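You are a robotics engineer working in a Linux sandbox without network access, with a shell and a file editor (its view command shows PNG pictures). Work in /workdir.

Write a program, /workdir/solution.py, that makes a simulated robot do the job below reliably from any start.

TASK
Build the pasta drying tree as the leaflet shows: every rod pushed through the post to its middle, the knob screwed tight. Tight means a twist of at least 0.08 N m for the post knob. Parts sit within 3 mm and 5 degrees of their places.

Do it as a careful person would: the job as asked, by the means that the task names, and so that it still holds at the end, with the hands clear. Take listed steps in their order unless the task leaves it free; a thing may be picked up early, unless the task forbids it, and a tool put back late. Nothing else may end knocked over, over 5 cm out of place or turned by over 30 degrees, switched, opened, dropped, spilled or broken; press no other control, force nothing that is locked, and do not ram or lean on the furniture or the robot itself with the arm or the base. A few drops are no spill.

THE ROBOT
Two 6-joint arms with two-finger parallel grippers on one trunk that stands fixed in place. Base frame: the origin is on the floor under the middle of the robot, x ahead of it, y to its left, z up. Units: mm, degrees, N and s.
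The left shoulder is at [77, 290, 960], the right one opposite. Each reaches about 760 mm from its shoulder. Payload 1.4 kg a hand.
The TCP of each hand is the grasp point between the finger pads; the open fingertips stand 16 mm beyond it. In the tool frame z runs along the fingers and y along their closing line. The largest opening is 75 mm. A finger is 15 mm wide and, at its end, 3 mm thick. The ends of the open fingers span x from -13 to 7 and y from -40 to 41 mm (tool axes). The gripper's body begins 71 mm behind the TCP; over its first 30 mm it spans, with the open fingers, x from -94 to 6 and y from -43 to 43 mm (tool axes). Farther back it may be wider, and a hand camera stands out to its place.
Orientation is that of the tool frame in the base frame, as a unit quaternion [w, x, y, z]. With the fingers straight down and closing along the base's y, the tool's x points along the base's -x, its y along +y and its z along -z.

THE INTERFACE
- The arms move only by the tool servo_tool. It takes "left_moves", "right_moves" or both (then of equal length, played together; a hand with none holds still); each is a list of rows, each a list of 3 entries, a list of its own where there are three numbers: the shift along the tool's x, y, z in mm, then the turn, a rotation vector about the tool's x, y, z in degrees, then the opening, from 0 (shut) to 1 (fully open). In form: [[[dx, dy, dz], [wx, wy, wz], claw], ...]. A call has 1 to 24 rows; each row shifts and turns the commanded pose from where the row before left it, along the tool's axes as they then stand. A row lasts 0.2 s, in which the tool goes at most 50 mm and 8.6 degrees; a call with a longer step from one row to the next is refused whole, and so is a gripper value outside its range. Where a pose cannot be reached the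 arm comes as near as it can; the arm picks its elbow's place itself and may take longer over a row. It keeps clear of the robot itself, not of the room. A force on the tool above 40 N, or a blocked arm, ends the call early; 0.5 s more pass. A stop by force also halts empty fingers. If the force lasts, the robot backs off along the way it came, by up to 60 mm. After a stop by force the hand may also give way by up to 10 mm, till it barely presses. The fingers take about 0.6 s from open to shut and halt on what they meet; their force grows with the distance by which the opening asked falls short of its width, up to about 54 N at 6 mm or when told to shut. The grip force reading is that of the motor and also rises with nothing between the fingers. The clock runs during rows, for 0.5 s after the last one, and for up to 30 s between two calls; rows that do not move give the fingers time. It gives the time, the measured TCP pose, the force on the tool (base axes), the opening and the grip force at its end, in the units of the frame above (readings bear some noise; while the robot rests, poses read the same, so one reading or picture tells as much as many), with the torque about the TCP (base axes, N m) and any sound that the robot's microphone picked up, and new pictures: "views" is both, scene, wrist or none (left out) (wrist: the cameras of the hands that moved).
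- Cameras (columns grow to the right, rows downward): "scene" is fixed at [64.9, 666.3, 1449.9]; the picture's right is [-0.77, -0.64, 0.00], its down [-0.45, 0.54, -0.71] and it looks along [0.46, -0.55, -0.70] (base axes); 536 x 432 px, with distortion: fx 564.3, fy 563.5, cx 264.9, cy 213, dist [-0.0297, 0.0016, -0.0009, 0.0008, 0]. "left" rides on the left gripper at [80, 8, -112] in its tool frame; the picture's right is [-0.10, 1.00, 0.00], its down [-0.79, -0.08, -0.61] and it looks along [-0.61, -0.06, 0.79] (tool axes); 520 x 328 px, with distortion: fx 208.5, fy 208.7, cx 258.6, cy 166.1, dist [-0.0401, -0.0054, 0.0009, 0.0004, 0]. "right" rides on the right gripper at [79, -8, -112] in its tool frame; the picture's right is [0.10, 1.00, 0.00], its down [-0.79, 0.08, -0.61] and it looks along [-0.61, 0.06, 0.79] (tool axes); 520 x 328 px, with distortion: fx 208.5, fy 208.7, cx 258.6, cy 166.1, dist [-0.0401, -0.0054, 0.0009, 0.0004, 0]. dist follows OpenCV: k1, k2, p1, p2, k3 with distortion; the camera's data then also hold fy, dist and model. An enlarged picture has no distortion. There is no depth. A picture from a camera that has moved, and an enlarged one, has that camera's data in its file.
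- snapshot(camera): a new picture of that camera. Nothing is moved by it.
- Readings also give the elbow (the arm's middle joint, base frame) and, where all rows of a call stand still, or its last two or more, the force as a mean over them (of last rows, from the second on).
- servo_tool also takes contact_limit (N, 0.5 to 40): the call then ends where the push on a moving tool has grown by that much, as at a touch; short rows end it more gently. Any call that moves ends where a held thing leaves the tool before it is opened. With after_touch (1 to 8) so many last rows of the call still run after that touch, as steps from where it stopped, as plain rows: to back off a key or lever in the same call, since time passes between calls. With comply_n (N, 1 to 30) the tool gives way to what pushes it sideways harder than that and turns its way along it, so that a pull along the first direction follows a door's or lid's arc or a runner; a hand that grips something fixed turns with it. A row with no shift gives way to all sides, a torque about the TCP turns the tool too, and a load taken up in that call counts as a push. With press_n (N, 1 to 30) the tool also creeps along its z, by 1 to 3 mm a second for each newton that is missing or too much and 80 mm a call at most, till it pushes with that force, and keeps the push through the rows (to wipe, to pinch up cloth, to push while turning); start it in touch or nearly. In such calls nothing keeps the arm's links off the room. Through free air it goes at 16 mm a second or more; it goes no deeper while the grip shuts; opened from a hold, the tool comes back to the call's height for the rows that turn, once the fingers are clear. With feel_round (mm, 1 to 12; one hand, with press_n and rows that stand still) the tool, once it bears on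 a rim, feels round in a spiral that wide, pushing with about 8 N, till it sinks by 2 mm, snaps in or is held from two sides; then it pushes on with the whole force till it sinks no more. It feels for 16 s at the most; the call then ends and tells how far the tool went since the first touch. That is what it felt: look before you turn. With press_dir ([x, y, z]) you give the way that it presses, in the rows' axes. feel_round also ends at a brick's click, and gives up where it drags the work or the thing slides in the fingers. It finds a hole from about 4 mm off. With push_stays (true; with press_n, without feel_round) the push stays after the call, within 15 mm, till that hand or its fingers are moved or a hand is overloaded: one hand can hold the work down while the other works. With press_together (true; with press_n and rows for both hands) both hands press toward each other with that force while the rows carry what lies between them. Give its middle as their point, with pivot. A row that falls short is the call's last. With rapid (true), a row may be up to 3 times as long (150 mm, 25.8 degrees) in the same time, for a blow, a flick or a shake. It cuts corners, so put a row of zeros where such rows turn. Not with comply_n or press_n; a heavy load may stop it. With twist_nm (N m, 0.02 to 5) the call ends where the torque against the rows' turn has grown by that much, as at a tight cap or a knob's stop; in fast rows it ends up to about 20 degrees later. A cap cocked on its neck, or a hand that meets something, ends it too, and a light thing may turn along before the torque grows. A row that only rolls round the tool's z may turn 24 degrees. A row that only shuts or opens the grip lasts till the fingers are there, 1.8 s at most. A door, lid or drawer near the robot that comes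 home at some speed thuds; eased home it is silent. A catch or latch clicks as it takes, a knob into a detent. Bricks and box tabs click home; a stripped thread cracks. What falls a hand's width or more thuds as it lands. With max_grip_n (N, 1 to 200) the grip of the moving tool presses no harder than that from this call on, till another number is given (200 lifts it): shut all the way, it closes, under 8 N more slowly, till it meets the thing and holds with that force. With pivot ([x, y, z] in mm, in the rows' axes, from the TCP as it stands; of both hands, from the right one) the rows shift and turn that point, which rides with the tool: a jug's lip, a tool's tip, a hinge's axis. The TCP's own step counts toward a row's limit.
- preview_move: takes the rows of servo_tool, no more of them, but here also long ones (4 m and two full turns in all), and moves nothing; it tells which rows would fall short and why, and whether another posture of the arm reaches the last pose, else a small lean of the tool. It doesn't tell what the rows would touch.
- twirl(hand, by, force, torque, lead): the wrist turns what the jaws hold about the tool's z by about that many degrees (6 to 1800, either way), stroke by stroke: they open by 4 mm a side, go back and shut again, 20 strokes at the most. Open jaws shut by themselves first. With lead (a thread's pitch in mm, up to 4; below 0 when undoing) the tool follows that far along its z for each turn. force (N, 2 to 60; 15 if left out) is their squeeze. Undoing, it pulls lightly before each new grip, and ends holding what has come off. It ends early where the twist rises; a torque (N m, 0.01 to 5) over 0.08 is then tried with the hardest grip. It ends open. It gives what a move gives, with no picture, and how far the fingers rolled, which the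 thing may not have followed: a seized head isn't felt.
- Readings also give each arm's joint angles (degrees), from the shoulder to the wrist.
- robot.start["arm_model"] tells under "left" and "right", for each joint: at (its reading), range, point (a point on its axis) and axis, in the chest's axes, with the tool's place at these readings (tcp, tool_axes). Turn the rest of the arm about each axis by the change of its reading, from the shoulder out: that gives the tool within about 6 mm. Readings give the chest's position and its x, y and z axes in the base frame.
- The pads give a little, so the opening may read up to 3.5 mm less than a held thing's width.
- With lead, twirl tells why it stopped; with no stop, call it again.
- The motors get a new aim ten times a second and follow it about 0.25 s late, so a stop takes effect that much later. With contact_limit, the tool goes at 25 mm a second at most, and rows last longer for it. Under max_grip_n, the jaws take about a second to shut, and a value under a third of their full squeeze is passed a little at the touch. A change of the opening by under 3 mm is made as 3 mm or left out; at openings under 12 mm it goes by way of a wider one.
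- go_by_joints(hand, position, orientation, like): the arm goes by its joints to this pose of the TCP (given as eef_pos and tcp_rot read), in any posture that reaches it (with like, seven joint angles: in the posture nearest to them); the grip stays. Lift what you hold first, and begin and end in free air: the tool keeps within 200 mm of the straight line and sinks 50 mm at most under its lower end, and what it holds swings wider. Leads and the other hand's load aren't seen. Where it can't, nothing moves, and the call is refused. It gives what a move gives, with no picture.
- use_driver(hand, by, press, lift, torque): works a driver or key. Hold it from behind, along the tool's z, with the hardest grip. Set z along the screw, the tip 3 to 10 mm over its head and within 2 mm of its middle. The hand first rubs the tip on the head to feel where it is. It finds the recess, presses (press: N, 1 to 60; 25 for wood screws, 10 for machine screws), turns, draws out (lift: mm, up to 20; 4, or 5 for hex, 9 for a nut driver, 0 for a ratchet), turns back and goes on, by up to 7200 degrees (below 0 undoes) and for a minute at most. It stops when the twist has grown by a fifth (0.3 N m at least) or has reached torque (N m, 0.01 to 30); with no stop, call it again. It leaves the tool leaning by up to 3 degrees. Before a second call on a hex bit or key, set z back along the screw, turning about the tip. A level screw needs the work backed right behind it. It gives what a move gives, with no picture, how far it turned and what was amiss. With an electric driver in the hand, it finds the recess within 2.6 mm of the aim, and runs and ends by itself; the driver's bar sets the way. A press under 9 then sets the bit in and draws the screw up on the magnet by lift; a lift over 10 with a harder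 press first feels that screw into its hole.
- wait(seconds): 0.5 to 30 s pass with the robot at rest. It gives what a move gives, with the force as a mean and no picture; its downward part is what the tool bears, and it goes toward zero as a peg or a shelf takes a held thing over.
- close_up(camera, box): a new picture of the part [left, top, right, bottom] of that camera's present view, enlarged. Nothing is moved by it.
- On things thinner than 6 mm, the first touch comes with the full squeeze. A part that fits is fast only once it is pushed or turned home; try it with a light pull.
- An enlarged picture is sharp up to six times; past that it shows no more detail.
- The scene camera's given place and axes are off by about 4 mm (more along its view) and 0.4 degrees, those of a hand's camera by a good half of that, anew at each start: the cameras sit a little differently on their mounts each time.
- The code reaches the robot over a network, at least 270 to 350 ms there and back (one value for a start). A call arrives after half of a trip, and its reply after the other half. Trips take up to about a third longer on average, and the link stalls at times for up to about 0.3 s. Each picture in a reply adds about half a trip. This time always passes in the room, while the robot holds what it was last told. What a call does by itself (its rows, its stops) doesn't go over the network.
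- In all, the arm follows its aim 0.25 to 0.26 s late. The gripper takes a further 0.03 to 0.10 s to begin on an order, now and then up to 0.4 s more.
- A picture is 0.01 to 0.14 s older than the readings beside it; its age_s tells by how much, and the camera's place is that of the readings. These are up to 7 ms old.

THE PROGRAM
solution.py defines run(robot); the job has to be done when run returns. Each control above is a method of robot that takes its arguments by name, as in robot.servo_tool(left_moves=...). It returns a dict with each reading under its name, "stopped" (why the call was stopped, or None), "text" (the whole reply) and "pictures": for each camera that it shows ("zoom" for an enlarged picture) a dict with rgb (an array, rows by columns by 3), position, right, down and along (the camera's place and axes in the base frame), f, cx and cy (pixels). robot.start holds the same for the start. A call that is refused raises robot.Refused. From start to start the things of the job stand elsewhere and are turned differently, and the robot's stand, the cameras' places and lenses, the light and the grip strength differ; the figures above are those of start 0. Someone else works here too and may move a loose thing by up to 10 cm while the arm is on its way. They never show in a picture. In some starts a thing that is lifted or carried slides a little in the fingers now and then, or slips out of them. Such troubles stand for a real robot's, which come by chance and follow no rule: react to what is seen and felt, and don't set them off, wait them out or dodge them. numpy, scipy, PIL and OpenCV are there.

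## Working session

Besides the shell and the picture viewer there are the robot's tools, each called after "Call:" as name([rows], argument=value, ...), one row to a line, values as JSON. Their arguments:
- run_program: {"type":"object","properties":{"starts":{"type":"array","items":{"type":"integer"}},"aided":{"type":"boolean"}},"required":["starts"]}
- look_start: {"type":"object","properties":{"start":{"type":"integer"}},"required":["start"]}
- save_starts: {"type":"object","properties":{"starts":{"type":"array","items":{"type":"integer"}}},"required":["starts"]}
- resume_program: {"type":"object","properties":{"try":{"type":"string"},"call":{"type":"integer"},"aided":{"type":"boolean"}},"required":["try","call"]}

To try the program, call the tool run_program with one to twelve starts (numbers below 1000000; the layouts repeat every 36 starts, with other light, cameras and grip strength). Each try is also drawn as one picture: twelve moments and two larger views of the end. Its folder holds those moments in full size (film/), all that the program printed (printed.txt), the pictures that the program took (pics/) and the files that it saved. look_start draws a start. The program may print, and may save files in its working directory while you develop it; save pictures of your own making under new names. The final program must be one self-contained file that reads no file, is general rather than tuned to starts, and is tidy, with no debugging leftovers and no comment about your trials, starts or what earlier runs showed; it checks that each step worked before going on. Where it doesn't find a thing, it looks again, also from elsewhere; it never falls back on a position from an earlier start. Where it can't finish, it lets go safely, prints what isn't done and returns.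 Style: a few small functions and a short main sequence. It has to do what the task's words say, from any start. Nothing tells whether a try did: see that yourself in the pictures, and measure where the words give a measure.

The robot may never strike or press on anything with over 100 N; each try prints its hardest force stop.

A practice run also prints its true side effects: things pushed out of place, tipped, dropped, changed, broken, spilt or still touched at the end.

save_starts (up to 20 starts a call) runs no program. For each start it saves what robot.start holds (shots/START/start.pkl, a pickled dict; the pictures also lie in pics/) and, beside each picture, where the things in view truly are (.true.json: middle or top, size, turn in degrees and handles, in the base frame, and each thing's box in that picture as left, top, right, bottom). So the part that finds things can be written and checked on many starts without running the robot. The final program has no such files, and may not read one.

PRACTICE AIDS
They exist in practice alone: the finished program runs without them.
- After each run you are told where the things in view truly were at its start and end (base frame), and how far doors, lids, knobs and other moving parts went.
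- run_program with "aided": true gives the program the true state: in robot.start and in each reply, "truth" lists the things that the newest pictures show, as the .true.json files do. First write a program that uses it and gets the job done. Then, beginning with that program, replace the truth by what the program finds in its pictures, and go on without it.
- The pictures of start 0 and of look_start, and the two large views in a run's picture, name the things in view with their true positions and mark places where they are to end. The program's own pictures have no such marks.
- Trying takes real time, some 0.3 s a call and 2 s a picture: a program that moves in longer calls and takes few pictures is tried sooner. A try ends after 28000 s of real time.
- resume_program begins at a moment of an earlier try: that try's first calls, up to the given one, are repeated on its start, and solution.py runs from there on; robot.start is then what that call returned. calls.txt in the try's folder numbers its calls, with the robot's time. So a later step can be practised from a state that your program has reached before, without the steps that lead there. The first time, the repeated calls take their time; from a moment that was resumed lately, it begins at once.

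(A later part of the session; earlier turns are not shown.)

```bash
cd /workdir; cat src/m6_hands.py
```

```text
# ---------------------------------------------------------------- picking and placing

# A goal lists the poses that a held part has to go through: where it is wanted, a free one before that, and more.
Plan = collections.namedtuple("Plan", "merit arm grasp goal pose", defaults=[None] * 4)


def best_of(plans):
    return max(plans, key=lambda plan: plan.merit, default=Plan(-99))


def alike(cell, part, pose):
    """The poses in which a part looks the same as in this one."""
    if part in cell.rods:
        return [frame(pose[:3, 3], -Z, end * pose[:3, 2]) @ turn(Z, a) for a, end in grid((0, 22, -22), (1, -1))]
    return [pose @ turn(Z, a) for a in range(0, 360, 15 if part is cell.knob else 180)]


def goals_over(cell, part, place):
    """The goals for a part that is to be lowered onto a place."""
    return [[pose, lifted(pose, 47)] for pose in alike(cell, part, place)]


def gripped(cell, part, pose):
    """The pose for which a lying part is gripped: a foot that leans on an edge is taken as if it lay level."""
    return pose @ turn(X, -heading(pose[2, 2:0:-1])) if part in (cell.lower, cell.cross) else pose


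def raised(tool):
    """Where a tool goes with what it has picked up: upward, and out from under the trunk."""
    return shift(max(0, 230 - tool[0, 3]), 0, 50) @ tool


def uses_of(cell, part, grasps, goals):
    """For each arm and grasp that can serve one of the goals, the plan that does so best."""
    def plan(arm, grasp, goal):
        tools = [pose @ grasp for pose in goal]
        clear = [backed(tool, CLEAR) for tool in tools[:2]]
        merit = cell.merit(arm, tools + clear, obstacles, part.opening)
        if merit > 0:
            load = carried(inv(grasp), part.balls)
            merit = min(merit, cell.merit(arm, [tools[1], clear[1]], obstacles, part.opening, load))
        return Plan(merit, arm, grasp, goal)

    obstacles = cell.things(part)
    holds = [(part.on, inv(part.lies))] if isinstance(part.on, Arm) else itertools.product(cell.arms, grasps)
    uses = [best_of(plan(arm, grasp, goal) for goal in goals) for arm, grasp in holds]
    return [use for use in uses if use.merit > 0]


def best_pick(cell, part, place, uses):
    """The one of these uses for which the part is best picked up at a place."""
    if isinstance(part.on, Arm):
        return best_of(uses)
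    obstacles, plans = np.vstack([cell.things(part), carried(cell.board, PEGS) if part.strayed else NOTHING]), []
    for use, pose in itertools.product(uses, alike(cell, part, place)):
        tool = gripped(cell, part, pose) @ use.grasp
        ease = cell.merit(use.arm, [tool, backed(tool, 60), raised(tool)], obstacles, part.opening)
        plans.append(use._replace(merit=.9 * min(ease, use.merit) + .1 * max(ease, use.merit), pose=pose))
    return best_of(plans)


def pickable(cell, part, grasps, arms):
    """The grasps with which one of these arms can take a part where it lies."""
    return [g for g in grasps if best_pick(cell, part, part.pose, [Plan(99, arm, g) for arm in arms]).merit > 0]


def prospect(cell, part, uses):
    """How well a part can be put to one of the uses; below zero if it has to be laid anew for that."""
    merit = best_pick(cell, part, part.pose, uses).merit
    if merit > 0:
        return merit
    arms = [arm for arm in cell.arms if any(pickable(cell, part, [grasp], [arm]) for grasp in part.grasps[:20])]
    return max((min(use.merit, 20) - (25 if use.arm in arms else 60) for use in uses), default=-99)


def gripping(arm):
    return -5 < arm.width - arm.holds.width < 7


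def ill_held(part):
    """Whether a part is held by its corners or cannot be made out, which is good enough only to lay it down."""
    return isinstance(part.on, Arm) and (part.on.width > part.width + 2.5 or part.misses > 2)


def see_held(cell, arm):
    check_grip(arm)
    if not ill_held(arm.holds):
        observe(cell, [arm.look()], arm.holds)


def check_grip(arm):
    if not gripping(arm):
        raise Trouble(f"the {arm.holds.name} is not in the hand")


def pick(cell, part, plan):
    def tool():
        pose = gripped(cell, part, part.pose) @ plan.grasp
        tips = apply(pose, grid((-10, 5), (-part.opening / 2, part.opening / 2), [16]))
        return lifted(pose, max(0, BOARD_Z + 1.5 - tips[:, 2].min()))

    arm = plan.arm
    part.put(plan.pose)
    cell.park(arm.partner)
    arm.opening = part.opening
    cell.travel(arm, backed(tool(), 60))
    observe(cell, [arm.look()], part)
    arm.glide(backed(tool(), 24))
    observe(cell, [arm.look()], part)
    arm.glide(tool(), step=5)
    arm.settle(tool(), 2)
    arm.set_fingers(0, max_grip_n=part.grip)
    astray = untwist(inv(arm.tool) @ part.pose @ plan.grasp) * [1, 0, 1, 0, 1, 0]     # the fingers centre it
    part.put(arm.tool @ twist(astray) @ inv(plan.grasp), arm)
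    check_grip(arm)
    part.taken, arm.way_out = part.lies, raised(arm.tool)
    arm.glide(lifted(arm.tool, 15), arm.way_out, step=8)
    see_held(cell, arm)


def put_down(cell, part, place):
    arm = part.on
    cell.travel(arm, lifted(place, 45) @ inv(part.lies))
    see_held(cell, arm)
    arm.glide(lifted(place, 12) @ inv(part.lies), lifted(place, -3) @ inv(part.lies), step=4)
    check_grip(arm)
    part.put(shift((part.pose - place)[:3, 3] * [1, 1, 0]) @ place)
    arm.set_fingers(part.opening)
    arm.glide(backed(arm.tool, CLEAR))
    observe(cell, [arm.look()], part)


def free_places(cell, part, keep_clear):
    """Places on the board where a part would lie clear of the other things, each with the room round it."""
    obstacles = np.vstack([cell.things(part), keep_clear])
    for x, y, yaw, spin in cell.random.uniform((-150, -170, -180, -45), (100, 250, 180, 45), (3000, 4)):
        toppled = part is cell.knob and part.pose[2, 2] < .7 and spin > 20     # it may need a turn before it can be stood
        place = shift(x, y, 0) @ turn(Z, yaw) @ (TOPPLED if toppled else part.resting)
        x, y, _ = apply(place, part.balls[:, :3]).T
        fits = -152 < x.min() and x.max() < 104 and -175 < y.min() and y.max() < 255
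        if part is cell.post:
            if not fits and abs(yaw) < 10:
                place, fits = CRADLE if yaw > 0 else CRADLE @ shift(0, 0, POST_TOP) @ turn(X, 180), True
            place = place @ turn(Z, spin - wrap(heading(part.pose[2, :2]), 180))
        if fits and (room := gap(carried(cell.board @ place, part.balls), obstacles)) > 18 - 14 * (part is cell.post):
            yield cell.board @ place, room


def set_aside(cell, part, keep_clear, uses=()):
    """Lays a part down elsewhere, if possible where it can be picked up for one of the uses."""
    held = isinstance(part.on, Arm)
    with supposing(part, part.pose):
        places = [(min(20, best_pick(cell, part, place, uses).merit) + min(room, 60) / 4, place)
                  for place, room in itertools.islice(free_places(cell, part, keep_clear), 60 if len(uses) > 20 else 300)]
    grasps, plans = pickable(cell, part, part.grasps, cell.arms), []
    for worth, place in sorted(places, key=lambda option: -option[0]):
        goals = goals_over(cell, part, place)[:None if held else 1]
        plan = best_pick(cell, part, part.pose, uses_of(cell, part, grasps, goals))
        if plan.merit > 0:
            plans.append(plan._replace(merit=min(plan.merit, 20) + worth))
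        if len(plans) == 8:
            break
    if not plans:
        raise Trouble(f"the {part.name} cannot be moved")
    if not held:
        pick(cell, part, best_of(plans))
    put_down(cell, part, best_of(plans).goal[0])


def round_the_tree(cell):
    return np.array([[*cell.site[:3, 3], 130]])


def make_way(cell, part, grasps, goals):
    """Moves the knob if that is what keeps a part from its goals, else lays the part itself anew."""
    if part is not cell.knob and not part.on:
        with supposing(cell.knob, None):
            plan = best_pick(cell, part, part.pose, uses_of(cell, part, grasps, goals))
        if plan.merit > 0:
            hand = plan.arm.balls(plan.arm.ik(plan.pose @ plan.grasp))
            return set_aside(cell, cell.knob, np.vstack([round_the_tree(cell), hand]))
    with supposing(part, part.pose):
        uses = uses_of(cell, part, grasps, goals)
    if not uses and not part.on:
        raise Trouble(f"no hand reaches the place for the {part.name}")
    set_aside(cell, part, round_the_tree(cell) if part is cell.knob else NOTHING, uses)


def swung(part, angle):
    """How a held part lies when it has swung that far between the fingers."""
    return shift(0, 0, 7) @ turn(Y, angle) @ shift(0, 0, -7) @ part.lies


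def see_swung(cell, part):
    """Finds out with the other hand's camera how far a held part has swung."""
    arm, guesses = part.on, [swung(part, angle) for angle in range(-96, 97, 8)]
    fan = np.vstack([carried(arm.tool @ lies, part.balls) for lies in guesses[::2]])
    watch(cell, arm, [], 0, apply(arm.tool, [-20, 0, 30]), [arm.tool[:3, 1], -arm.tool[:3, 1]], fan)
    observe(cell, [arm.look(), arm.partner.look()], part, guesses=[{part: lies} for lies in guesses])


def swing_back(cell, part):
    """Stands the drooping end of a held part on the board and lowers the hand, which swings the part back."""
    def way(place):
        tool = place @ inv(swung(part, -angle))
        tools = [shift(apply(place, tip) - apply(tool @ lies, tip)) @ tool for lies in stages]
        return [lifted(tools[0], 40), *tools]

    arm, angle = part.on, untwist(part.lies @ inv(part.taken))[4]
    if abs(angle) < 14 or part is cell.knob:
        return
    log('swing back', part.name, round(angle)) #dev
    tip = part.balls[apply(part.lies, part.balls[:, :3])[:, 2].argmax(), :3]
    stages = [swung(part, a) for a in np.linspace(0, np.copysign(2.5, angle) - angle, 6)]
    ways = [way(place) for place, _ in itertools.islice(free_places(cell, part, NOTHING), 80)]
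    merit, tools, *_ = likeliest((cell.merit(arm, tools, cell.things(), 0), tools) for tools in ways)
    if merit > 0:
        cell.park(arm.partner)
        cell.travel(arm, tools[0])
        arm.glide(*tools[1:], step=6)
        part.lies, arm.way_out = stages[-1], raised(arm.tool)
        arm.glide(arm.way_out)
        see_held(cell, arm)


def fetch(cell, part, grasps, goals):
    """Takes a part so that it can be brought to one of the goals, and gives that goal."""
    for arm in cell.arms:
        if arm.holds:
            swing_back(cell, arm.holds)
        if arm.holds and arm.holds is not part:
            set_aside(cell, arm.holds, round_the_tree(cell))
    for _ in range(4):
        plan = best_pick(cell, part, part.pose, uses_of(cell, part, grasps, goals))
        log('fetch', part.name, plan.arm and plan.arm.name, round(plan.merit, 1), plan.arm and untwist(plan.grasp)) #dev
        if plan.merit > 0 and not isinstance(part.on, Arm):
            pick(cell, part, plan)
        if plan.merit > 0 and not ill_held(part):
            return plan.goal
        make_way(cell, part, grasps, goals)
    raise Trouble(f"the {part.name} cannot be brought to its place")


# ---------------------------------------------------------------- fitting parts together

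class Joint:
    """A held part whose nose has to go into a mouth on another part; both have their z along that way."""

    def __init__(self, cell, part, nose, base, goal, depth):
        self.cell, self.part, self.nose, self.base, self.goal, self.depth = cell, part, nose, base, goal, depth
        self.arm, self.eye = part.on, part.on.partner
        self.mouth_on_base = inv(base.pose) @ backed(goal[0] @ nose, depth)

    @property
    def mouth(self):
        return self.base.pose @ self.mouth_on_base

    @property
    def error(self):
        return untwist(inv(self.mouth) @ self.part.pose @ self.nose)

    def tool_at(self, depth, lean=np.eye(4)):
        return self.mouth @ lean @ shift(0, 0, depth) @ inv(self.part.lies @ self.nose)

    def station_eye(self, ways):
        """Takes the other hand's camera to where it sees the mouth from one of these directions."""
        watch(self.cell, self.arm, [pose @ inv(self.part.lies) for pose in self.goal], self.part.opening,
              apply(self.mouth, [0, 0, -8]), ways, carried(self.goal[0], self.part.balls))

    def see(self, guesses=()):
        check_grip(self.arm)
        views = [self.arm.look(), self.eye.look(), self.eye.look(round_about(self.mouth[:3, 3], 45))]
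        observe(self.cell, views, self.base, self.part, guesses=guesses)
        log('   joint', self.error, self.arm.force) #dev

    def line_up(self, gap, tolerance, lean=np.eye(4)):
        """Brings the nose squarely before the mouth."""
        arm = self.arm
        run_up = arm.run_up(self.tool_at(-gap - 12, lean), self.tool_at(-gap, lean))
        lags = [untwist(inv(arm.tool) @ arm.wanted)]
        for k in range(16):
            spare = 0 if k and norm(self.error[:2]) < 3 else 3
            arm.close_in(self.tool_at(-gap - spare, lean) @ twist(np.mean(lags[-3:], 0)), run_up)
            lags.append(untwist(inv(arm.tool) @ arm.wanted))
            log('   by readings', self.error) #dev
            allowed = 0 if spare else tolerance + .05 * k
            if norm(self.error[:2]) < allowed or k % 3 == 2:
                self.see()
                if norm(self.error[:2]) < allowed:
                    return
        raise Trouble(f"the {self.part.name} cannot be lined up")

    def seat(self, play):
        """Feels the way into the mouth, which takes hold after some play, and presses the part home lightly."""
        arm, way, stalls = self.arm, self.mouth[:3, 2], 0
        arm.glide(shift(way * (play + 7 - self.error[2])) @ arm.wanted, step=2)
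        self.see()
        before = play + .5
        while self.error[2] < self.depth - 1.2:
            depth, entered = self.error[2], self.error[2] > play + 2
            if depth > before + 1.5:
                wriggle = [self.tool_at(min(depth + 8, self.depth + 1), turn(Z, a)) for a in (0, 1.5, -1.5, 0)]
            elif (stalls := stalls + 1) > 3:
                raise Trouble(f"the {self.part.name} does not go in")
            else:
                arm.press = (self.part.lies @ self.nose)[:3, 3], (2.5 if entered else 1.2) * way
                wriggle = [self.tool_at(depth + 3, shift(stalls * ray) @ turn(Z, 2.5 * ray[0]))
                           for ray in [0 * Z, *circle(6), 0 * Z]]
            arm.glide(*wriggle, step=2 if arm.press else 4)
            arm.press, before = None, depth
            self.see()
        arm.glide(self.tool_at(self.depth + 2), step=2)

    def let_go(self):
        self.part.put(self.mouth @ shift(0, 0, self.error[2]) @ inv(self.nose), self.base)
        self.arm.set_fingers(self.part.opening)


def slot_in(cell, part, grasps, base, home, nose, depth, play=0):
    """Fetches a part and lowers it into its place on the base; gives the pose in which it then sits."""
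    goal = fetch(cell, part, grasps, goals_over(cell, part, base.pose @ home))
    joint = Joint(cell, part, shift(0, 0, nose) @ turn(X, 180), base, goal, depth)
    cell.travel(joint.arm, joint.tool_at(-22))
    own_sight = level((joint.mouth - joint.arm.tool @ joint.arm.camera)[:3, 3])
    corners = [(base.pose @ turn(Z, a))[:3, 0] for a in (45, 135, 225, 315)]
    joint.station_eye([corner + .6 * Z for corner in corners if abs(corner @ own_sight) < .85])
    joint.see()
    joint.line_up(2, .8)
    joint.seat(play)
    joint.let_go()
    joint.arm.glide(backed(joint.arm.tool, CLEAR))
    observe(cell, [joint.arm.look(), joint.eye.look()], base, part)
    log('   seated', joint.error) #dev
    if abs(joint.error[2] - depth) > 2:
        raise Trouble(f"the {part.name} does not sit in its place")
    return joint.mouth @ shift(0, 0, depth) @ inv(joint.nose)
```

```bash
cd /workdir; cat src/m4_cell.py
```

```text
# ---------------------------------------------------------------- the work place

FOOT = dict(
    balls=np.vstack([chain([-100, y, 0], [100, y, 0], 14) for y in (-10, 10)]),
    weight=1.5, width=44, opening=62, grip=200, resting=shift(0, 0, 12), plan=(1, 18),
    grasps=[shift(45, 0, 9) @ turn(Z, flip) @ turn(Y, 180 - lean) for flip, lean in grid((0, 180), (0, 15, 30, -15))])
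FEET = dict(FOOT, balls=np.vstack([FOOT["balls"], carried(turn(Z, 90), FOOT["balls"])]), grasps=[])
POST = dict(
    balls=np.vstack([grid([0], [0], np.arange(12, POST_TOP, 12), [POST_R + 1]), grid((-4, 4), [0], (-14, -4), [14])]),
    weight=2.1, width=36, opening=50, grip=200, resting=frame([-134, 0, 18], Z, X), plan=(1, 20),
    grasps=[turn(Z, round_) @ hand_pose([0, 0, height], 180, lean) @ shift(0, 0, -8)
            for height, lean in ((68, 17), (68, 23), (130, 0), (190, 10)) for round_ in range(-90, 90, 4)])
ROD = dict(
    balls=chain([0, 0, -136], [0, 0, 136], 6),
    weight=.15, width=10, opening=28, grip=20, resting=frame([0, 0, 6], -Z, X), plan=(2, 10),
    grasps=[shift(0, 0, along) @ turn(Y, 90 + lean) @ turn(Z, 180) @ shift(0, 0, -7)
            for along, lean in grid((80, 40, 115, 0, -60, -115), (-15, 0, 15, 30, -35))])
BALL = dict(
    balls=np.array([[0, 0, 8, 14], [0, 0, 24, 18.]]),
    weight=.15, width=34, opening=54, grip=15, resting=np.eye(4), plan=(1, 22),
    grasps=[hand_pose([0, 0, 24], 0, pitch) for pitch in (42, 65, 90, 120, 135, 12, -12, 168, 192)])
TOPPLED = shift(0, 0, 17) @ turn(Y, 78) @ shift(0, 0, -20)      # the knob, when it lies on its side


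class Part:
    """A part of the kit: its outline, the balls that fill it, and where it was last seen."""

    def __init__(self, name, shape, balls, weight, width, opening, grip, resting, plan, grasps):
        self.name, self.shape, self.balls, self.weight = name, shape, balls, weight
        self.width, self.opening, self.grip = width, opening, grip
        self.resting = resting                  # its pose when it lies on the board
        self.plan = plan                        # its colour class and its height when it lies
        self.grasps = grasps                    # the tool's poses in its frame
        self.lies, self.on = None, None         # its pose on what bears it: a hand, another part or nothing
        self.askew = False                      # whether its height and tilt are open to doubt
        self.strayed = False                    # whether it had to be searched for
        self.misses = 0                         # how many times running it was not seen where it should be
        self.pushed = False                     # whether a hand may be tipping it
        self.taken = None                       # how it lay in the hand when it was picked up
        self.last_hold = None                   # for a rod in the post: the arm that put it there, and its grasp

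    @property
    def known(self):
        return self.lies is not None and (not isinstance(self.on, Part) or self.on.known)

    @property
    def pose(self):
        return frame_of(self.on) @ self.lies

    def put(self, pose, on=None):
        self.askew &= on is None
        if isinstance(self.on, Arm):
            self.on.holds = None
        if isinstance(on, Arm):
            on.holds = self
        self.lies, self.on = None if pose is None else inv(frame_of(on)) @ pose, on


@contextlib.contextmanager
def supposing(part, pose):
    """Lets a part count as lying there, or nowhere, for the sake of a plan."""
    lies, on = part.lies, part.on
    part.lies, part.on = pose, None
    try:
        yield
    finally:
        part.lies, part.on = lies, on


def frame_of(thing):
    return np.eye(4) if thing is None else thing.tool if isinstance(thing, Arm) else thing.pose


NOTHING = np.zeros((0, 4))
TRAVEL = np.array([1, 1, 1, .6, .6, .5])        # how much each joint counts toward a way's length


def gap(a, b):
    return (cdist(a[:, :3], b[:, :3]) - a[:, 3:] - b[:, 3]).min(initial=999)


class Cell:
    """The robot, the board and the parts."""

    def __init__(self, robot):
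        self.robot = robot
        self.arms = self.left, self.right = Arm(robot, "left"), Arm(robot, "right")
        self.left.partner, self.right.partner = self.right, self.left
        self.scene = Camera(robot, "scene")
        self.lower = Part("lower foot", lambda eye: foot_shape(eye, True), **FOOT)
        self.cross = Part("cross foot", lambda eye: foot_shape(eye, False), **FOOT)
        self.feet = Part("pair of feet", feet_shape, **FEET)
        self.post = Part("post", post_shape, **POST)
        self.knob = Part("knob", knob_shape, **BALL)
        self.rods = [Part("rod", rod_shape, **ROD) for _ in RACK]
        self.parts = [self.lower, self.cross, self.post, self.knob] + self.rods
        self.board, self.site = None, None      # site: where the lower foot is to lie
        self.random = np.random.default_rng(0)

    def things(self, *ignore):
        """The balls of all parts that are in no hand."""
        return np.vstack([NOTHING] + [carried(p.pose, p.balls) for p in self.parts
                                      if p.known and not isinstance(p.on, Arm) and p not in ignore])

    def clearance(self, arm, q, obstacles, opening=None, load=NOTHING):
        """How far the arm and its load are from everything else, for each row of joint angles."""
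        balls = arm.balls(np.atleast_2d(q), opening, load)
        upper, links = len(UPPER_ARM), len(UPPER_ARM) + len(FOREARM) + len(WRIST)
        hand = balls.shape[1] - len(load)
        x, y, z = np.moveaxis(apply(inv(self.board), balls[..., :3]), -1, 0)
        r = balls[..., 3] - ELBOW_ROOM * (np.arange(balls.shape[1]) < links)
        board, leaflet = z + 6, np.maximum(210 + .3 * z - x, np.minimum(-150 - y, 300 - x))
        wall, side_table = np.maximum(y + 416, -280 - x), np.maximum(480 - y, z - 220)
        trunk = np.hypot(np.maximum(balls[..., 0] - 175, 0), np.maximum(np.abs(balls[..., 2] - 832) - 34, 0))
        room = np.min([board, wall, side_table, leaflet, trunk], 0) - r
        room[:, links:] = np.minimum(room, balls[..., 0] - r - 120)[:, links:]     # a hand stays before the shoulders
        own = [min(gap(b[links:], b[:upper]), gap(b[hand:], b[:links])) + ELBOW_ROOM for b in balls]
        return np.min([room[:, upper:].min(1), own, [gap(b, obstacles) for b in balls]], 0)

    def route(self, arm, goal, margin=22):
        """Stations on a free way to these joint angles. Near its ends the way may be as tight as they are."""
        start, obstacles = arm.q, np.vstack([self.things(), arm.partner.bulk()])

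        def room(q):
            return self.clearance(arm, q, obstacles, load=arm.load)

        def free(qs):
            need = np.minimum(margin, np.min([c + .6 * np.abs(qs - q).max(1) for q, c in tight], 0))
            return all((room(qs[k::4]) >= need[k::4]).all() for k in range(min(4, len(qs))))

        def joined(a, b):
            return free(np.linspace(a, b, int(norm((a - b) * TRAVEL) / 2) + 4))

        def nearest(ways, q):
            return min(ways, key=lambda way: norm((way[-1] - q) * TRAVEL))

        def shortened(way):
            ahead = next(k for k in range(len(way) - 1, 0, -1) if k == 1 or joined(way[0], way[k]))
            return [way[ahead]] + (shortened(way[ahead:]) if ahead < len(way) - 1 else [])

        tight = [(q, min(margin, room(q)[0] - 2)) for q in (start, goal)]
        if joined(start, goal):
            return [goal]
        out, home = [[start]], [[goal]]         # ways that lead away from either end
        for q in reversed(arm.trail):
            if joined(out[-1][-1], q):
                out.append(out[-1] + [q])
        corners = np.array([start, goal, arm.ik(self.parking(arm))])
        for k in range(1600):
            aim = self.random.dirichlet((1, 1, min(1, .01 + k / 200))) @ corners
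            aim += self.random.normal(0, min(40, 10 + k / 6) * self.random.uniform(.5, 1), 6)
            ways = (out, home)[k % 2]
            way = nearest(ways, aim)
            via = way[-1] + (aim - way[-1]) * min(1, 18 / norm((aim - way[-1]) * TRAVEL))
            if arm.slack(via) > 3 and joined(way[-1], via):
                ways.append(way + [via])
                first, second = nearest(out, via), nearest(home, via)
                if joined(first[-1], second[-1]):
                    return shortened(first + second[::-1])
        if margin > 15:
            return self.route(arm, goal, 13)
        raise Trouble(f"no free way for the {arm.name} arm")

    def travel(self, arm, pose):
        """Takes the tool to a pose round all obstacles."""
        arm.base, arm.way_out = arm.usual_base, None
        goal = arm.ik(pose)
        if arm.slack(goal) < 0 or self.clearance(arm, goal, self.things())[0] < -4:
            raise Trouble(f"out of the {arm.name} arm's reach")
        arm.trail = [arm.q, *self.route(arm, goal)]
        arm.sweep(*arm.trail[1:])
        arm.confirm()
        arm.way_out, arm.doubt = pose, 1

    def parking(self, arm):
        y = np.clip(310 * arm.side, self.board[1, 3] - 310, self.board[1, 3] + 410)
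        return hand_pose([255, y, 1015], -15 * arm.side, 76)

    def park(self, arm, partner_may_yield=True):
        try:
            if norm(untwist(inv(self.parking(arm)) @ arm.tool)) > 25:
                self.travel(arm, self.parking(arm))
        except Trouble:
            if not partner_may_yield:
                raise
            self.park(arm.partner, False)
            self.park(arm, False)

    def parked(self, arm):
        """The room that a parked arm takes, with some to spare."""
        return arm.balls(arm.ik(self.parking(arm)), FULL_OPEN) + [0, 0, 0, 20]

    def merit(self, arm, poses, obstacles, opening, load=NOTHING):
        """How comfortably the arm takes all these poses beside its parked partner; below zero where it cannot."""
        q = list(itertools.takewhile(lambda q: arm.slack(q) > 2, map(arm.ik, poses)))
        if len(q) < len(poses):
            return -99
        obstacles = np.vstack([obstacles, self.parked(arm.partner)])
        slack, room = arm.slack(np.array(q)).min(), self.clearance(arm, q, obstacles, opening, load).min()
        return min(slack - 3, 2 * room + 4, 8 + min(slack, 25) / 2 + min(room, 12))


# ---------------------------------------------------------------- the first look round

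SURVEY = [(290, 270, 1000, 0, 90, 0), (360, 170, 980, -100, 90, 40), (380, 120, 890, -40, 50, 100),
          (330, 220, 890, -60, 50, -40), (400, 100, 890, -10, 60, 0),
          (390, 40, 910, -40, 90, -70), (350, 90, 920, -80, 100, -60), (270, 80, 960, 10, 50, 110)]


def find_mount(arm, views):
    """How far the camera sits from its given place, by where the open fingers show in its pictures."""
    own = [copy.copy(view) for view in views if view.arm is arm]
    for view in own:
        view.pose = arm.camera_as_read
    fit = Fit(own, lambda x: [(inv(shift(x)), fingers_shape)], [3, 3, 3], (6, 3.5, 2, 1))
    return fit.x if fit.share > .7 else np.zeros(3)


def calibrate(cell, sightings, mounts):
    """Fits each arm's joint offsets, base and camera mount, and the board's place, to sightings of the board."""
    expected = np.ravel([np.r_[np.zeros(9), mount, np.zeros(3)] for mount in mounts])
    spread = np.array([.7, .7, .7, 3, 3, 3, 15, 15, 4, .5, .5, 1, .3, .3, .3] * 2)
    usual = [arm.ik(hand_pose([380, 250 * arm.side, 800], 0, 90)) for arm in cell.arms]
    terms = []
    for view, fit in sightings:
        seen = inv(view.pose) @ fit.poses[0]
        wobble = np.array([untwist(inv(seen) @ twist(d) @ seen) for d in np.diag([.7, .7, .7, .15, .15, .15])])
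        terms.append((view, inv(seen), np.linalg.cholesky(inv(2 * inv(fit.information) + wobble.T @ wobble))))

    def misfit(x):
        astray = []
        for arm, own, q in zip(cell.arms, x[:30].reshape(2, 15), usual):
            arm.offset, arm.camera = own[:6], twist(own[9:]) @ arm.camera_as_read
            arm.base = arm.usual_base = shift(own[6:9]) @ arm.base_as_read
            astray += list((arm.fk(q + arm.offset) - arm.fk(q))[:3, 3] + own[6:9])
        cell.board = shift(x[30], x[31], BOARD_Z) @ turn(Z, x[32])
        errors = np.array([untwist(unseen @ inv(view.arm.camera_at(view.q_read)) @ cell.board) @ weight
                           for view, unseen, weight in terms])
        errors /= (1 + (errors ** 2).sum(1, keepdims=True) / 30) ** .35
        return np.r_[errors.ravel(), (x[:30] - expected) / spread, np.array(astray) / 3]

    misfit(least_squares(misfit, np.r_[expected, cell.board[:2, 3], 0], x_scale="jac", max_nfev=30).x)


def calibrate_on(cell, views):
    """Calibrates in rounds, for each makes the board easier to find; then poses the views by the board."""
    def sighted(view, reaches):
        fit = fit_board(view, cell.board, reaches) if reaches else None
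        return fit if fit and fit.share > .5 else sight_board(view, cell.board)

    mounts = [find_mount(arm, views) for arm in cell.arms]
    for needed, reaches in ((1, None), (2, (16, 9, 4.5, 2)), (3, (9, 4.5, 2)), (4, (4.5, 2, 2))):
        sightings = [(view, fit) for view in views if (fit := sighted(view, reaches))]
        log('sightings', [(v.arm.name[0], round(float(f.share), 2)) for v, f in sightings]) #dev
        if min(sum(view.arm is arm for view, _ in sightings) for arm in cell.arms) < needed:
            raise Trouble("the board was not found")
        seen = {view: inv(fit.poses[0]) @ view.pose for view, fit in sightings}
        calibrate(cell, sightings, mounts)
        for view in views:
            view.pose = view.arm.camera_at(view.q_read)
    for view, pose in seen.items():
        view.pose = cell.board @ pose


def look_round(cell, stops):
    """Pictures of the board from several sides, by both hands."""
    for arm, (x, y, z, azimuth, pitch, roll) in itertools.product(cell.arms, stops):
        pose = hand_pose([x, y * arm.side, z], azimuth * arm.side, pitch, roll * arm.side)
        with contextlib.suppress(Trouble):
            if not cell.rods[0].known or cell.merit(arm, [pose], cell.things(), FULL_OPEN) > 18:
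                cell.park(arm.partner)
                cell.travel(arm, pose)
                yield arm.look()


def scene_views(cell):
    """Enlarged pictures by the fixed camera that cover the board."""
    tiles = [grid((-170, 170), (y - 160, y + 160), [0]) for y in (-270, 0, 270)]
    return [cell.scene.view(cell.scene.first.pose, apply(cell.board, tile)) for tile in tiles]


def overviews(cell):
    """Ever new sets of pictures of the table."""
    with contextlib.suppress(Trouble):
        for arm in cell.arms:
            cell.park(arm)
    yield scene_views(cell)
    for stops in (SURVEY, np.add(SURVEY, [-30, 70, 50, 0, 0, 0])):
        for k, view in enumerate(look_round(cell, stops)):
            yield from ([view], scene_views(cell)) if k % 3 == 1 else [[view]]


SURE, CERTAIN = .56, .66    # how well close pictures, and how well others, must bear out a pose


def fit_part(part, views, guess, spread, reaches):
    return Fit(views, lambda x: [(guess @ twist(x), part.shape)], spread, reaches)


def attitudes(cell, part):
    """The ways in which a part may lie at a place where it shows from above."""
    if part is cell.post:
        return [turn(Z, end) @ part.resting @ turn(Z, spin) for end, spin in grid((0, 180), (0, 45, 90, 135))]
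    if part is cell.knob:
        return [part.resting] + [turn(Z, a) @ TOPPLED for a in range(0, 360, 45)]
    if part in cell.rods:
        return [part.resting] + [shift(0, 0, 12) @ turn(Y, tilt) @ part.resting for tilt in (0, 6, -6)]
    return [part.resting @ turn(X, tilt) for tilt in (0, 22, -22)]


def likely_places(cell, views, part, floor):
    """Places on that level where the pictures agree on a part's colour, and a map of that agreement."""
    colour, height = part.plan
    plans = np.array([plan_view(view, floor + height) for view in views])
    x, y, _ = apply(inv(cell.board), MAP).T
    within = (x > -290) & (x < np.where(y < -150, 290, 205)) & (np.abs(y) < 470)
    plan = np.float32(plans[..., colour].sum(0) / (plans.sum((0, 3)) + .25)) ** 2
    if part in cell.rods:       # the table is as pale as a rod, but wider
        plan = cv2.morphologyEx(plan, cv2.MORPH_TOPHAT, np.ones((7, 7)))
        within = (np.abs(x) < 165) & (np.abs(y) < 395)
    plan *= within.reshape(plan.shape)
    balls = carried(part.resting, part.balls)

    def template(x, y):
        outside = (cdist(np.column_stack([x, y]), balls[:, :2]) - balls[:, 3]).min(1)
        return ((outside < -1) - .6 * ((outside > 2) & (outside < 11)))[:, None]

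    extent = CELL * int(np.abs(balls[:, :2]).max() / CELL + 9)
    places = best_matches(plan[..., None], template, extent, [0] if part is cell.knob else np.arange(-90, 90, 4), 3)
    return [shift(floor * Z) @ place for place in places], plan.ravel()


def candidates(cell, views, part):
    """Poses in which a part may be lying on the table, each after how well the pictures bear it out."""
    def judged(place, attitude):
        guess = place @ attitude
        filled = plan[cdist(apply(guess, part.balls[:, :3])[:, :2], MAP[:, :2]).argmin(1)].mean()
        if filled < .2 or gap(carried(guess, part.balls), known) < -12:
            return 0, guess
        pose = Fit(views, lambda x: [(place @ twist(x) @ attitude, part.shape)], [8, 8, 3, 0, 0, 4], (9, 6, 4)).poses[0]
        pose = fit_part(part, views, pose, [4] * 6, (6, 4, 2)).poses[0]
        fits = [fit_part(part, [view], pose, [3, 3, 3, .5, .5, .5], (5, 3, 2)) for view in views]
        shown = [fit.shows.sum() for fit in fits]
        return sum(fit.count for fit in fits) / (sum(shown) + max(*shown, 50) / 2) * ramp(filled, .1, .4), pose

    known, found = cell.things(part, cell.feet.on if part is cell.feet else None), []
    high, thin = known[:, 2] > BOARD_Z + 50, known[:, 3] < 8
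    painted = known if part in cell.rods else known[~high & ~thin] if part is cell.feet else known[high | ~thin]
    views = [view.without(painted + [0, 0, 0, 2]) for view in views]
    for floor in (BOARD_Z, TABLE_Z, BOARD_Z + 16):
        places, plan = likely_places(cell, views, part, floor)
        for attitude in attitudes(cell, part):
            if all(worth < CERTAIN for worth, _ in found):
                found += [judged(place, attitude) for place in places]
    log('    candidates', part.name, len(views), [(int(100 * w), *p[:2, 3].astype(int).tolist()) for w, p in sorted(found, key=lambda o: -o[0])[:4] if w]) #dev
    return found


def likeliest(options):
    return max(options, key=lambda option: option[0], default=(0, None, None))


def note_found(cell, views, part, pose):
    """Notes where a part lies; flat on the board or on the table, if it nearly does."""
    if part in cell.rods:
        fits = [fit_part(part, views, backed(pose, d), [3, 3, 8, 2, 2, 1], (6, 4, 2)) for d in range(-80, 81, 8)]
        pose = max(fits, key=lambda fit: fit.score).poses[0]
    on_board = (np.abs(apply(inv(cell.board) @ pose, part.balls[:, :3])[:, :2]) < (170, 400)).all(1).any()
    flat = frame([*pose[:2, 3], (BOARD_Z if on_board else TABLE_Z) + part.resting[2, 3]], pose[:3, 0],
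                 Z if part.resting[2, 2] > .5 else level(pose[:3, 2]))
    part.askew, part.strayed = np.abs(untwist(inv(flat) @ pose)).max() > 5, True
    part.put(pose if part.askew else flat)
    log('found', part.name, untwist(pose), part.askew, truth(part)) #dev


def look_closely(cell, part, pose):
    """Pictures from three sides of a place where a part seems to lie, by the nearer hand if it can."""
    views, place = [], apply(pose, part.balls[:, :3].mean(0))
    cover = carried(cell.board, grid(range(-200, 201, 40), range(-440, 441, 40), [0], [35]))    # for what is missing
    with supposing(part, pose):
        for eye in sorted(cell.arms, key=lambda arm: -arm.side * place[1]):
            for way in ((-1, 0, 1), (0, eye.side, 1), (0, -.3 * eye.side, 1))[:3 * (len(views) < 2)]:
                with contextlib.suppress(Trouble):
                    cell.park(eye.partner)
                    watch(cell, eye.partner, [], 0, place, [way], cover)
                    views.append(eye.look())
    return views


def find(cell, parts, views):
    """Finds lying parts in these views or in new ones; looks closely at whatever may be one of them."""
    parts, more, tried = list(parts), overviews(cell), []
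    while parts:
        worth, pose, part = likeliest((worth, pose, part) for part in parts for worth, pose in candidates(cell, views, part)
                                      if sum(gap(carried(pose, part.balls), ball) < 0 for ball in tried) < 2)
        seen = views
        if worth > .2 and (worth < CERTAIN or len(views) < 8):
            log('look closely', part.name, untwist(pose), round(worth, 2)) #dev
            tried.append(np.array([[*apply(pose, part.balls[:, :3].mean(0)), 15]]))
            seen = look_closely(cell, part, pose)
            worth, pose = likeliest(candidates(cell, seen, part)) if seen else (0, pose)
        if worth > SURE:
            note_found(cell, seen, part, pose)
            parts.remove(part)
        elif (views := next(more, None)) is None:
            raise Trouble(f"the {parts[0].name} was not found")


def survey(cell):
    """Finds the board and all parts, and calibrates both arms on the way."""
    first = [sight_board(camera.first) for camera in (cell.scene, cell.left.lens, cell.right.lens)]
    places = [fit.poses[0][:2, 3] for fit in first if fit]
    cell.board = shift(*(np.median(places, 0) if places else (400, 0)), BOARD_Z)
    views = list(look_round(cell, SURVEY))
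    cell.park(cell.right)
    calibrate_on(cell, views)
    if first[0]:
        cell.scene.first.pose = cell.board @ inv(first[0].poses[0]) @ cell.scene.first.pose
    cell.post.put(cell.board @ CRADLE)
    for rod, place in zip(cell.rods, RACK):
        rod.put(cell.board @ place)
    find(cell, [cell.lower, cell.cross, cell.knob], views)
```

```bash
cd /workdir; sed -n 1,330p src/m7_steps.py
```

```text
# ---------------------------------------------------------------- the feet and the post

CROSS_GRASPS = FOOT["grasps"][:4]       # those from which the hand's camera sees the notch
POST_GRASPS = POST["grasps"][:90]       # those from which it sees the tenon


def choose_site(cell):
    """Picks the place for the lower foot to which the feet and the post are easiest to bring."""
    def way_to(part, grasps, place):
        return prospect(cell, part, uses_of(cell, part, grasps, goals_over(cell, part, place)))

    def ease(site):
        with supposing(cross, None):
            merits = [way_to(lower, lower.grasps, site)]
        with supposing(lower, site):
            merits.append(way_to(cross, CROSS_GRASPS, site @ turn(Z, 90)))
            with supposing(cross, site @ turn(Z, 90)):
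                merit = way_to(post, post_grasps, lifted(site, 12))
        ease.last = merit, merits #dev
        return merit + np.minimum(merits, 15).sum() / 3 - abs(site[1, 3]) / 25

    lower, cross, post, (x, y) = cell.lower, cell.cross, cell.post, cell.board[:2, 3]
    sites = [shift(np.clip(400, x - 70, x - 5), np.clip(left, y - 30, y + 140), BOARD_Z + 12) @ turn(Z, yaw)
             for left, yaw in grid((0, 45), range(-84, 90, 12))]
    with supposing(cell.knob, None):
        with supposing(lower, None), supposing(cross, None):
            post_grasps = pickable(cell, post, POST_GRASPS, cell.arms)
        cell.site = max(sites, key=ease)
        log('site', untwist(cell.site), ease(cell.site), np.round(ease.last[0]), np.round(ease.last[1])) #dev


def lay_lower_foot(cell):
    lower, site = cell.lower, cell.site
    if gap(carried(cell.knob.pose, cell.knob.balls), round_the_tree(cell)) < 8:
        set_aside(cell, cell.knob, round_the_tree(cell))
    if gap(carried(cell.cross.pose, cell.cross.balls), carried(site, lower.balls)) < 16:
        set_aside(cell, cell.cross, carried(site, lower.balls))
    for _ in range(3):
        astray = [untwist(inv(pose) @ lower.pose) * [1, 1, 1, 1, 1, 2] for pose in alike(cell, lower, site)]
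        if not lower.on and norm(astray, axis=1).min() < 18:
            return
        put_down(cell, lower, fetch(cell, lower, lower.grasps, goals_over(cell, lower, site))[0])
    raise Trouble("the lower foot does not stay in its place")


def mount_cross_foot(cell):
    lay_lower_foot(cell)
    cell.feet.put(slot_in(cell, cell.cross, CROSS_GRASPS, cell.lower, turn(Z, 90), -12, 24, play=12))
    cell.parts[:2] = [cell.feet]


def stand_post(cell):
    cell.post.put(slot_in(cell, cell.post, POST_GRASPS, cell.feet, shift(0, 0, 12) @ turn(Z, 90), -TENON, TENON))
    cell.feet.put(cell.feet.pose, cell.post)


# ---------------------------------------------------------------- turning the tree

PITCH = 42      # of a hand at the top of the post


def on_axis(cell, height, azimuth):
    return hand_pose(apply(cell.post.pose, [0, 0, height]), azimuth, PITCH)


def see_tree(cell, views, *more, turns=()):
    """Measures the post together with its top rods, which show how it is turned."""
    post, rods = cell.post, sorted((rod for rod in cell.rods if rod.on is cell.post), key=lambda rod: rod.lies[2, 3])
    before = post.pose
    observe(cell, views, post, *rods[-2:], *more, guesses=[{post: before @ turn(Z, a)} for a in turns])
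    return wrap(heading(post.pose[:3, 0]) - heading(before[:3, 0]))


def reach_top(cell, height, sweeps, opening):
    """Puts open fingers round the top of the tree; gives the arm, its azimuth and how far it can swing from there."""
    def merit(arm, azimuth, sweep):
        poses = [backed(on_axis(cell, height, azimuth + a), d) for a, d in grid((0, sweep, sweep / 2), (0, CLEAR))]
        return cell.merit(arm, poses, cell.things(cell.post, cell.knob), opening)

    options = [(merit(*option), *option) for option in itertools.product(cell.arms, range(-100, 101, 5), sweeps)]
    worth, arm, azimuth, sweep = max(options, key=lambda option: (min(option[0], 6), abs(option[3]), option[0]))
    log('reach_top', arm.name, azimuth, sweep, round(worth, 1)) #dev
    if worth < 0:
        raise Trouble("the top of the post is out of reach")
    cell.park(arm.partner)
    arm.opening = opening
    cell.travel(arm, backed(on_axis(cell, height, azimuth), CLEAR))
    see_tree(cell, [arm.look()])
    arm.glide(on_axis(cell, height, azimuth), step=6)
    arm.settle(on_axis(cell, height, azimuth), 1.5)
    return arm, azimuth, sweep


def turn_tree(cell, angle):
    post = cell.post
    while abs(angle) > 1:
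        arm, azimuth, sweep = reach_top(cell, POST_TOP - 9, [angle, angle / 2, angle / 3], post.opening)
        arm.set_fingers(0, max_grip_n=30)
        arm.glide(on_axis(cell, POST_TOP - 9, azimuth + sweep), step=12)
        post.lies, angle = post.lies @ turn(Z, sweep), angle - sweep
        arm.set_fingers(post.opening)
        arm.glide(backed(arm.tool, CLEAR))
        see_tree(cell, [arm.look()], turns=-np.sign(sweep) * np.array([6, 12]))


# ---------------------------------------------------------------- the rods

LEAN = 3        # how far the post gives way in its socket
DROOP = 1.5     # how far a rod can tip in its hole
THREADED = 36   # how deep a rod goes before it is gripped anew
ROD_GRASPS = ROD["grasps"][:4]


def leaned(pose, way, angle):
    """The post tipped over the rim of its shoulder and, past its play there, over the ends of the feet."""
    rim, toe = (frame(pose[:3, 3], way, Z) @ shift(*edge) for edge in ((POST_R, 0, 0), (90, 0, -24)))
    return toe @ turn(Y, max(0, angle - LEAN)) @ inv(toe) @ rim @ turn(Y, min(angle, LEAN)) @ inv(rim) @ pose


def yielding(post, upright, way):
    """Guesses at where the post is when it is pushed that way."""
    poses = [leaned(upright, way, angle) for angle in np.arange(0, 11, LEAN / 2)]
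    return [{post: pose} for pose in poses + [shift(slid * way) @ poses[2] for slid in (9, 18, 27)]]


@contextlib.contextmanager
def pushing(post):
    """Lets the post count as free to tip for a while; gives its upright pose."""
    upright, post.pushed = post.pose, True
    try:
        yield upright
    finally:
        post.lies, post.pushed = frame([*post.pose[:2, 3], upright[2, 3]], post.pose[:3, 0], Z), False


def set_upright(arm, post, upright):
    """Takes the post back by the rod that the hand holds."""
    tipped, post.lies = post.lies, upright
    arm.glide(upright @ inv(tipped) @ arm.wanted, step=2)


def rod_goals(bore):
    first = THREADED - POST_R - ROD_END
    return [[bore @ turn(X, end) @ shift(0, 0, z) @ turn(Z, roll) for z in (first, first - 65, first - 130)]
            for end, roll in grid((0, 180), (-70, -60, -50, -40, 40, 50, 60, 70))]


def choose_rod(cell, hole):
    """A rod, and the turn of the tree, that suit this hole."""
    def urgency(rod):       # the growing tree will overhang the rods near it
        return 10 * ramp(-norm((rod.pose - standing)[:2, 3]), -260, -170)

    post, standing = cell.post, cell.post.lies
    rods = [arm.holds for arm in cell.arms if arm.holds in cell.rods]
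    loose = sorted((rod for rod in cell.rods if rod.on is None), key=lambda rod: (
        not pickable(cell, rod, ROD_GRASPS, cell.arms), norm((rod.pose - standing)[:2, 3])))
    rods = rods or [rod for rod in loose if rod.strayed and pickable(cell, rod, rod.grasps, cell.arms)]
    rods = rods or [rod for side in (1, -1) for rod in [r for r in loose if side * (r.pose - standing)[1, 3] > 0][:2]]
    options = []
    for angle in [0] if rods[0].on else sorted(range(-84, 91, 6), key=abs):
        post.lies = standing @ turn(Z, angle)
        uses = uses_of(cell, rods[0], ROD_GRASPS, rod_goals(post.pose @ hole))
        options += [(prospect(cell, rod, uses) + urgency(rod) - 5 * (angle != 0) - abs(angle) / 12, angle, rod)
                    for rod in rods]
    post.lies = standing
    log('choose', [(round(o[0]), o[1]) for o in options if o[0] > -20]) #dev
    return max(options, key=lambda option: option[0])[1:]


def watch_hole(cell, arm, grasp, threaded):
    """Takes the other hand's camera to where it sees a threaded rod beside the post."""
    way, sight = level(threaded[:3, 2]), (threaded @ grasp)[:3, 2]
    beyond = level(sight - (sight @ way) * way)
    watch(cell, arm, [backed(threaded, z) @ grasp for z in (0, 65, 130)], ROD["opening"],
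          apply(threaded, [0, 0, ROD_END - THREADED - 8]), [.8 * Z + .6 * beyond + k * way for k in (-.2, .3)],
          carried(threaded, chain([0, 0, -200], [0, 0, 285], 12)))


def thread_rod(cell, hole):
    """Brings a rod so far into the hole that it stays there."""
    post = cell.post
    for _ in range(3):      # the tree may lag behind the hand that turns it
        angle, rod = choose_rod(cell, hole)
        turn_tree(cell, angle)
        if not angle or uses_of(cell, rod, ROD_GRASPS, rod_goals(post.pose @ hole)):
            break
    goal = fetch(cell, rod, ROD_GRASPS, rod_goals(post.pose @ hole))
    joint = Joint(cell, rod, shift(0, 0, ROD_END), post, goal, THREADED)
    arm, way = joint.arm, level(goal[0][:3, 2])
    dip = turn(joint.mouth[:3, :3].T @ np.cross(Z, way), LEAN)
    cell.travel(arm, backed(joint.tool_at(-22, dip), CLEAR))
    arm.glide(backed(joint.tool_at(30, dip), CLEAR))
    watch_hole(cell, arm, inv(rod.lies), goal[0])
    joint.see()
    arm.way_out = joint.tool_at(-22, dip)
    arm.glide(backed(joint.tool_at(-22, dip), CLEAR), arm.way_out)
    joint.line_up(3, .8, dip)
    with pushing(post) as upright:
        arm.glide(shift(way * (8 - joint.error[2])) @ arm.wanted, step=2)
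        joint.see(yielding(post, upright, way)[:4])
        for least, depth in ((1.2, 12), (5, THREADED), (5, THREADED)):
            if least < joint.error[2] < depth - 6:
                post.lies = leaned(upright, way, LEAN)
                with contextlib.suppress(Trouble):
                    arm.glide(joint.tool_at(depth), step=2)
                    joint.see(yielding(post, upright, way))
        if joint.error[2] < 15:
            raise Trouble("the rod does not go into its hole")
        rod.last_hold = arm, inv(rod.lies)
        with contextlib.suppress(Trouble):
            set_upright(arm, post, upright)
    joint.let_go()
    return rod


class Slide:
    """A rod in its hole, the hand that moves it, and the other hand's camera beside them."""

    def __init__(self, cell, rod, hole):
        self.cell, self.rod, self.post = cell, rod, cell.post
        self.arm, self.first_grasp = rod.last_hold
        across, _, along, _ = self.first_grasp[:3].T
        self.grasp = frame([*-5 * unit(along[:2]), -50], across, along)
        self.bore = frame(hole[:3, 3], rod.lies[:3, 0], hole[:3, 2] * (hole[:3, 2] @ rod.lies[:3, 2]))

    @property
    def offset(self):
        return (inv(self.post.pose @ self.bore) @ self.rod.pose)[2, 3]

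    @property
    def hanging(self):
        """The rod's pose as its weight tips it."""
        bore, dip = self.post.pose @ self.bore, DROOP * np.clip(self.offset / 40, -1, 1)
        return bore @ turn(np.cross(bore[2, :3], Z), dip) @ shift(0, 0, self.offset)

    def come_back(self):
        threaded = self.post.pose @ self.bore @ shift(0, 0, THREADED - POST_R - ROD_END)
        self.arm.opening = self.rod.opening
        self.cell.park(self.arm.partner)
        self.cell.travel(self.arm, backed(self.rod.pose @ self.grasp, CLEAR))
        watch_hole(self.cell, self.arm, self.first_grasp, threaded)

    def see(self, guesses=()):
        eye, middle = self.arm.partner, (self.post.pose @ self.bore)[:3, 3]
        views = [self.arm.look(), eye.look(), eye.look(round_about(middle, 50))]
        doubt = observe(self.cell, views, self.post, self.rod, guesses=guesses)[-1, 2]
        log('   offset', round(self.offset, 1), '+- %.2f' % doubt, 'lean', round(np.degrees(self.post.pose[:3, 2] @ level(self.rod.pose[:3, 2])), 1), true_offset(self.rod, self.post)) #dev
        return doubt

    def stroke(self, upright, held, length):
        """Moves the hand along the rod and tips it as the post gives way; tells whether the rod slid freely."""
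        arm, post, height = self.arm, self.post, self.bore[2, 3]
        way = np.sign(length) * level(self.rod.pose[:3, 2])
        lean = min(LEAN, np.degrees((post.pose - upright)[:3, 2] @ way))
        give = min(abs(length), np.radians(LEAN - lean) * height)
        given = leaned(upright, way, lean + np.degrees(give / height))
        tool = given @ self.bore @ shift(0, 0, self.offset) @ held
        tool = shift(way * (give - (tool - arm.wanted)[:3, 3] @ way)) @ tool
        along = np.sign(length) * (given @ self.bore)[:3, 2]
        post.lies = given
        arm.glide(tool, shift(along * (abs(length) - give)) @ tool, step=4)
        self.see(yielding(post, upright, way))
        return ((post.pose - leaned(upright, way, LEAN)) @ self.bore)[:3, 3] @ way < 7

    def push(self):
        """Grips the rod lightly, brings it toward its middle and lets go; sets the tree back if it was taken along."""
        arm, rod, post = self.arm, self.rod, self.post
        arm.glide(self.hanging @ self.grasp, step=10)
        self.see()
        arm.settle(self.hanging @ self.grasp, 1)
        arm.set_fingers(0, max_grip_n=6)
        held, sign = inv(self.hanging) @ arm.wanted, -np.sign(self.offset)
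        rod.put(self.hanging, arm)
        with pushing(post) as upright:
            try:
                check_grip(arm)
                for _ in range(14):
                    left = -sign * self.offset
                    if left > 1 and not self.stroke(upright, held, sign * min(40, max(.7 * left, left - 10))):
                        log('   bound') #dev
                        return set_upright(arm, post, upright)
            finally:
                rod.put(post.pose @ self.bore @ shift(0, 0, self.offset), post)
                arm.set_fingers(rod.opening)

    def centre(self):
        for k in range(8):
            doubt = self.see([{self.rod: self.rod.lies @ shift(0, 0, d)} for d in range(-56, 57, 8) if d])
            if abs(self.offset) + doubt < 1.6 + .1 * k:
                return self.arm.glide(backed(self.arm.tool, CLEAR))
            self.push()
        raise Trouble("the rod is not at its middle")


def fit_rod(cell, hole):
    threaded = [rod for rod in cell.rods if rod.on is cell.post and abs((rod.lies - hole)[2, 3]) < 10]
    slide = Slide(cell, threaded[0] if threaded else thread_rod(cell, hole), hole)
    if threaded:
        slide.come_back()
    slide.centre()


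def stray(rod):
    """How far a rod in the post lies off its middle."""
    return rod.lies[:2, 3] @ rod.lies[:2, 2]


def sight_rods(cell, azimuth):
    """Measures the whole tree from two sides; gives how far each rod is off its middle, and the worst doubt."""
    post, views = cell.post, []
    crown = carried(post.pose, np.array([[0, 0, 200, 105]]))
    for eye in cell.arms:
        way = turn(Z, azimuth * eye.side)[:3, 0] + .4 * Z
        watch(cell, eye.partner, [], 0, crown[0, :3], [way], crown)
        views += [eye.look()] + [eye.look(round_about(apply(post.pose, [0, 0, z]), 45)) for z in (160, 240)]
    doubts = observe(cell, views, post, *cell.rods)[1:, 2]
    for rod in itertools.compress(cell.rods, doubts > .35):
        observe(cell, views, post, rod, guesses=[{rod: backed(rod.lies, d)} for d in (-24, -16, -8, 8, 16, 24)])
    for rod, doubt in zip(cell.rods, doubts): log('   rod at', round(rod.lies[2, 3]), 'stray', round(stray(rod), 1), '+- %.2f' % doubt, true_offset(rod, post)) #dev
    return np.array([stray(rod) for rod in cell.rods]), doubts.max()


def crept_rods(cell, limit):
    """The rods that are more than so far off their middles; a finding has to be borne out from other sides."""
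    rounds = []
    for azimuth in (135, 112, 158):
        strays, doubt = sight_rods(cell, azimuth)
        rounds.append(strays)
```

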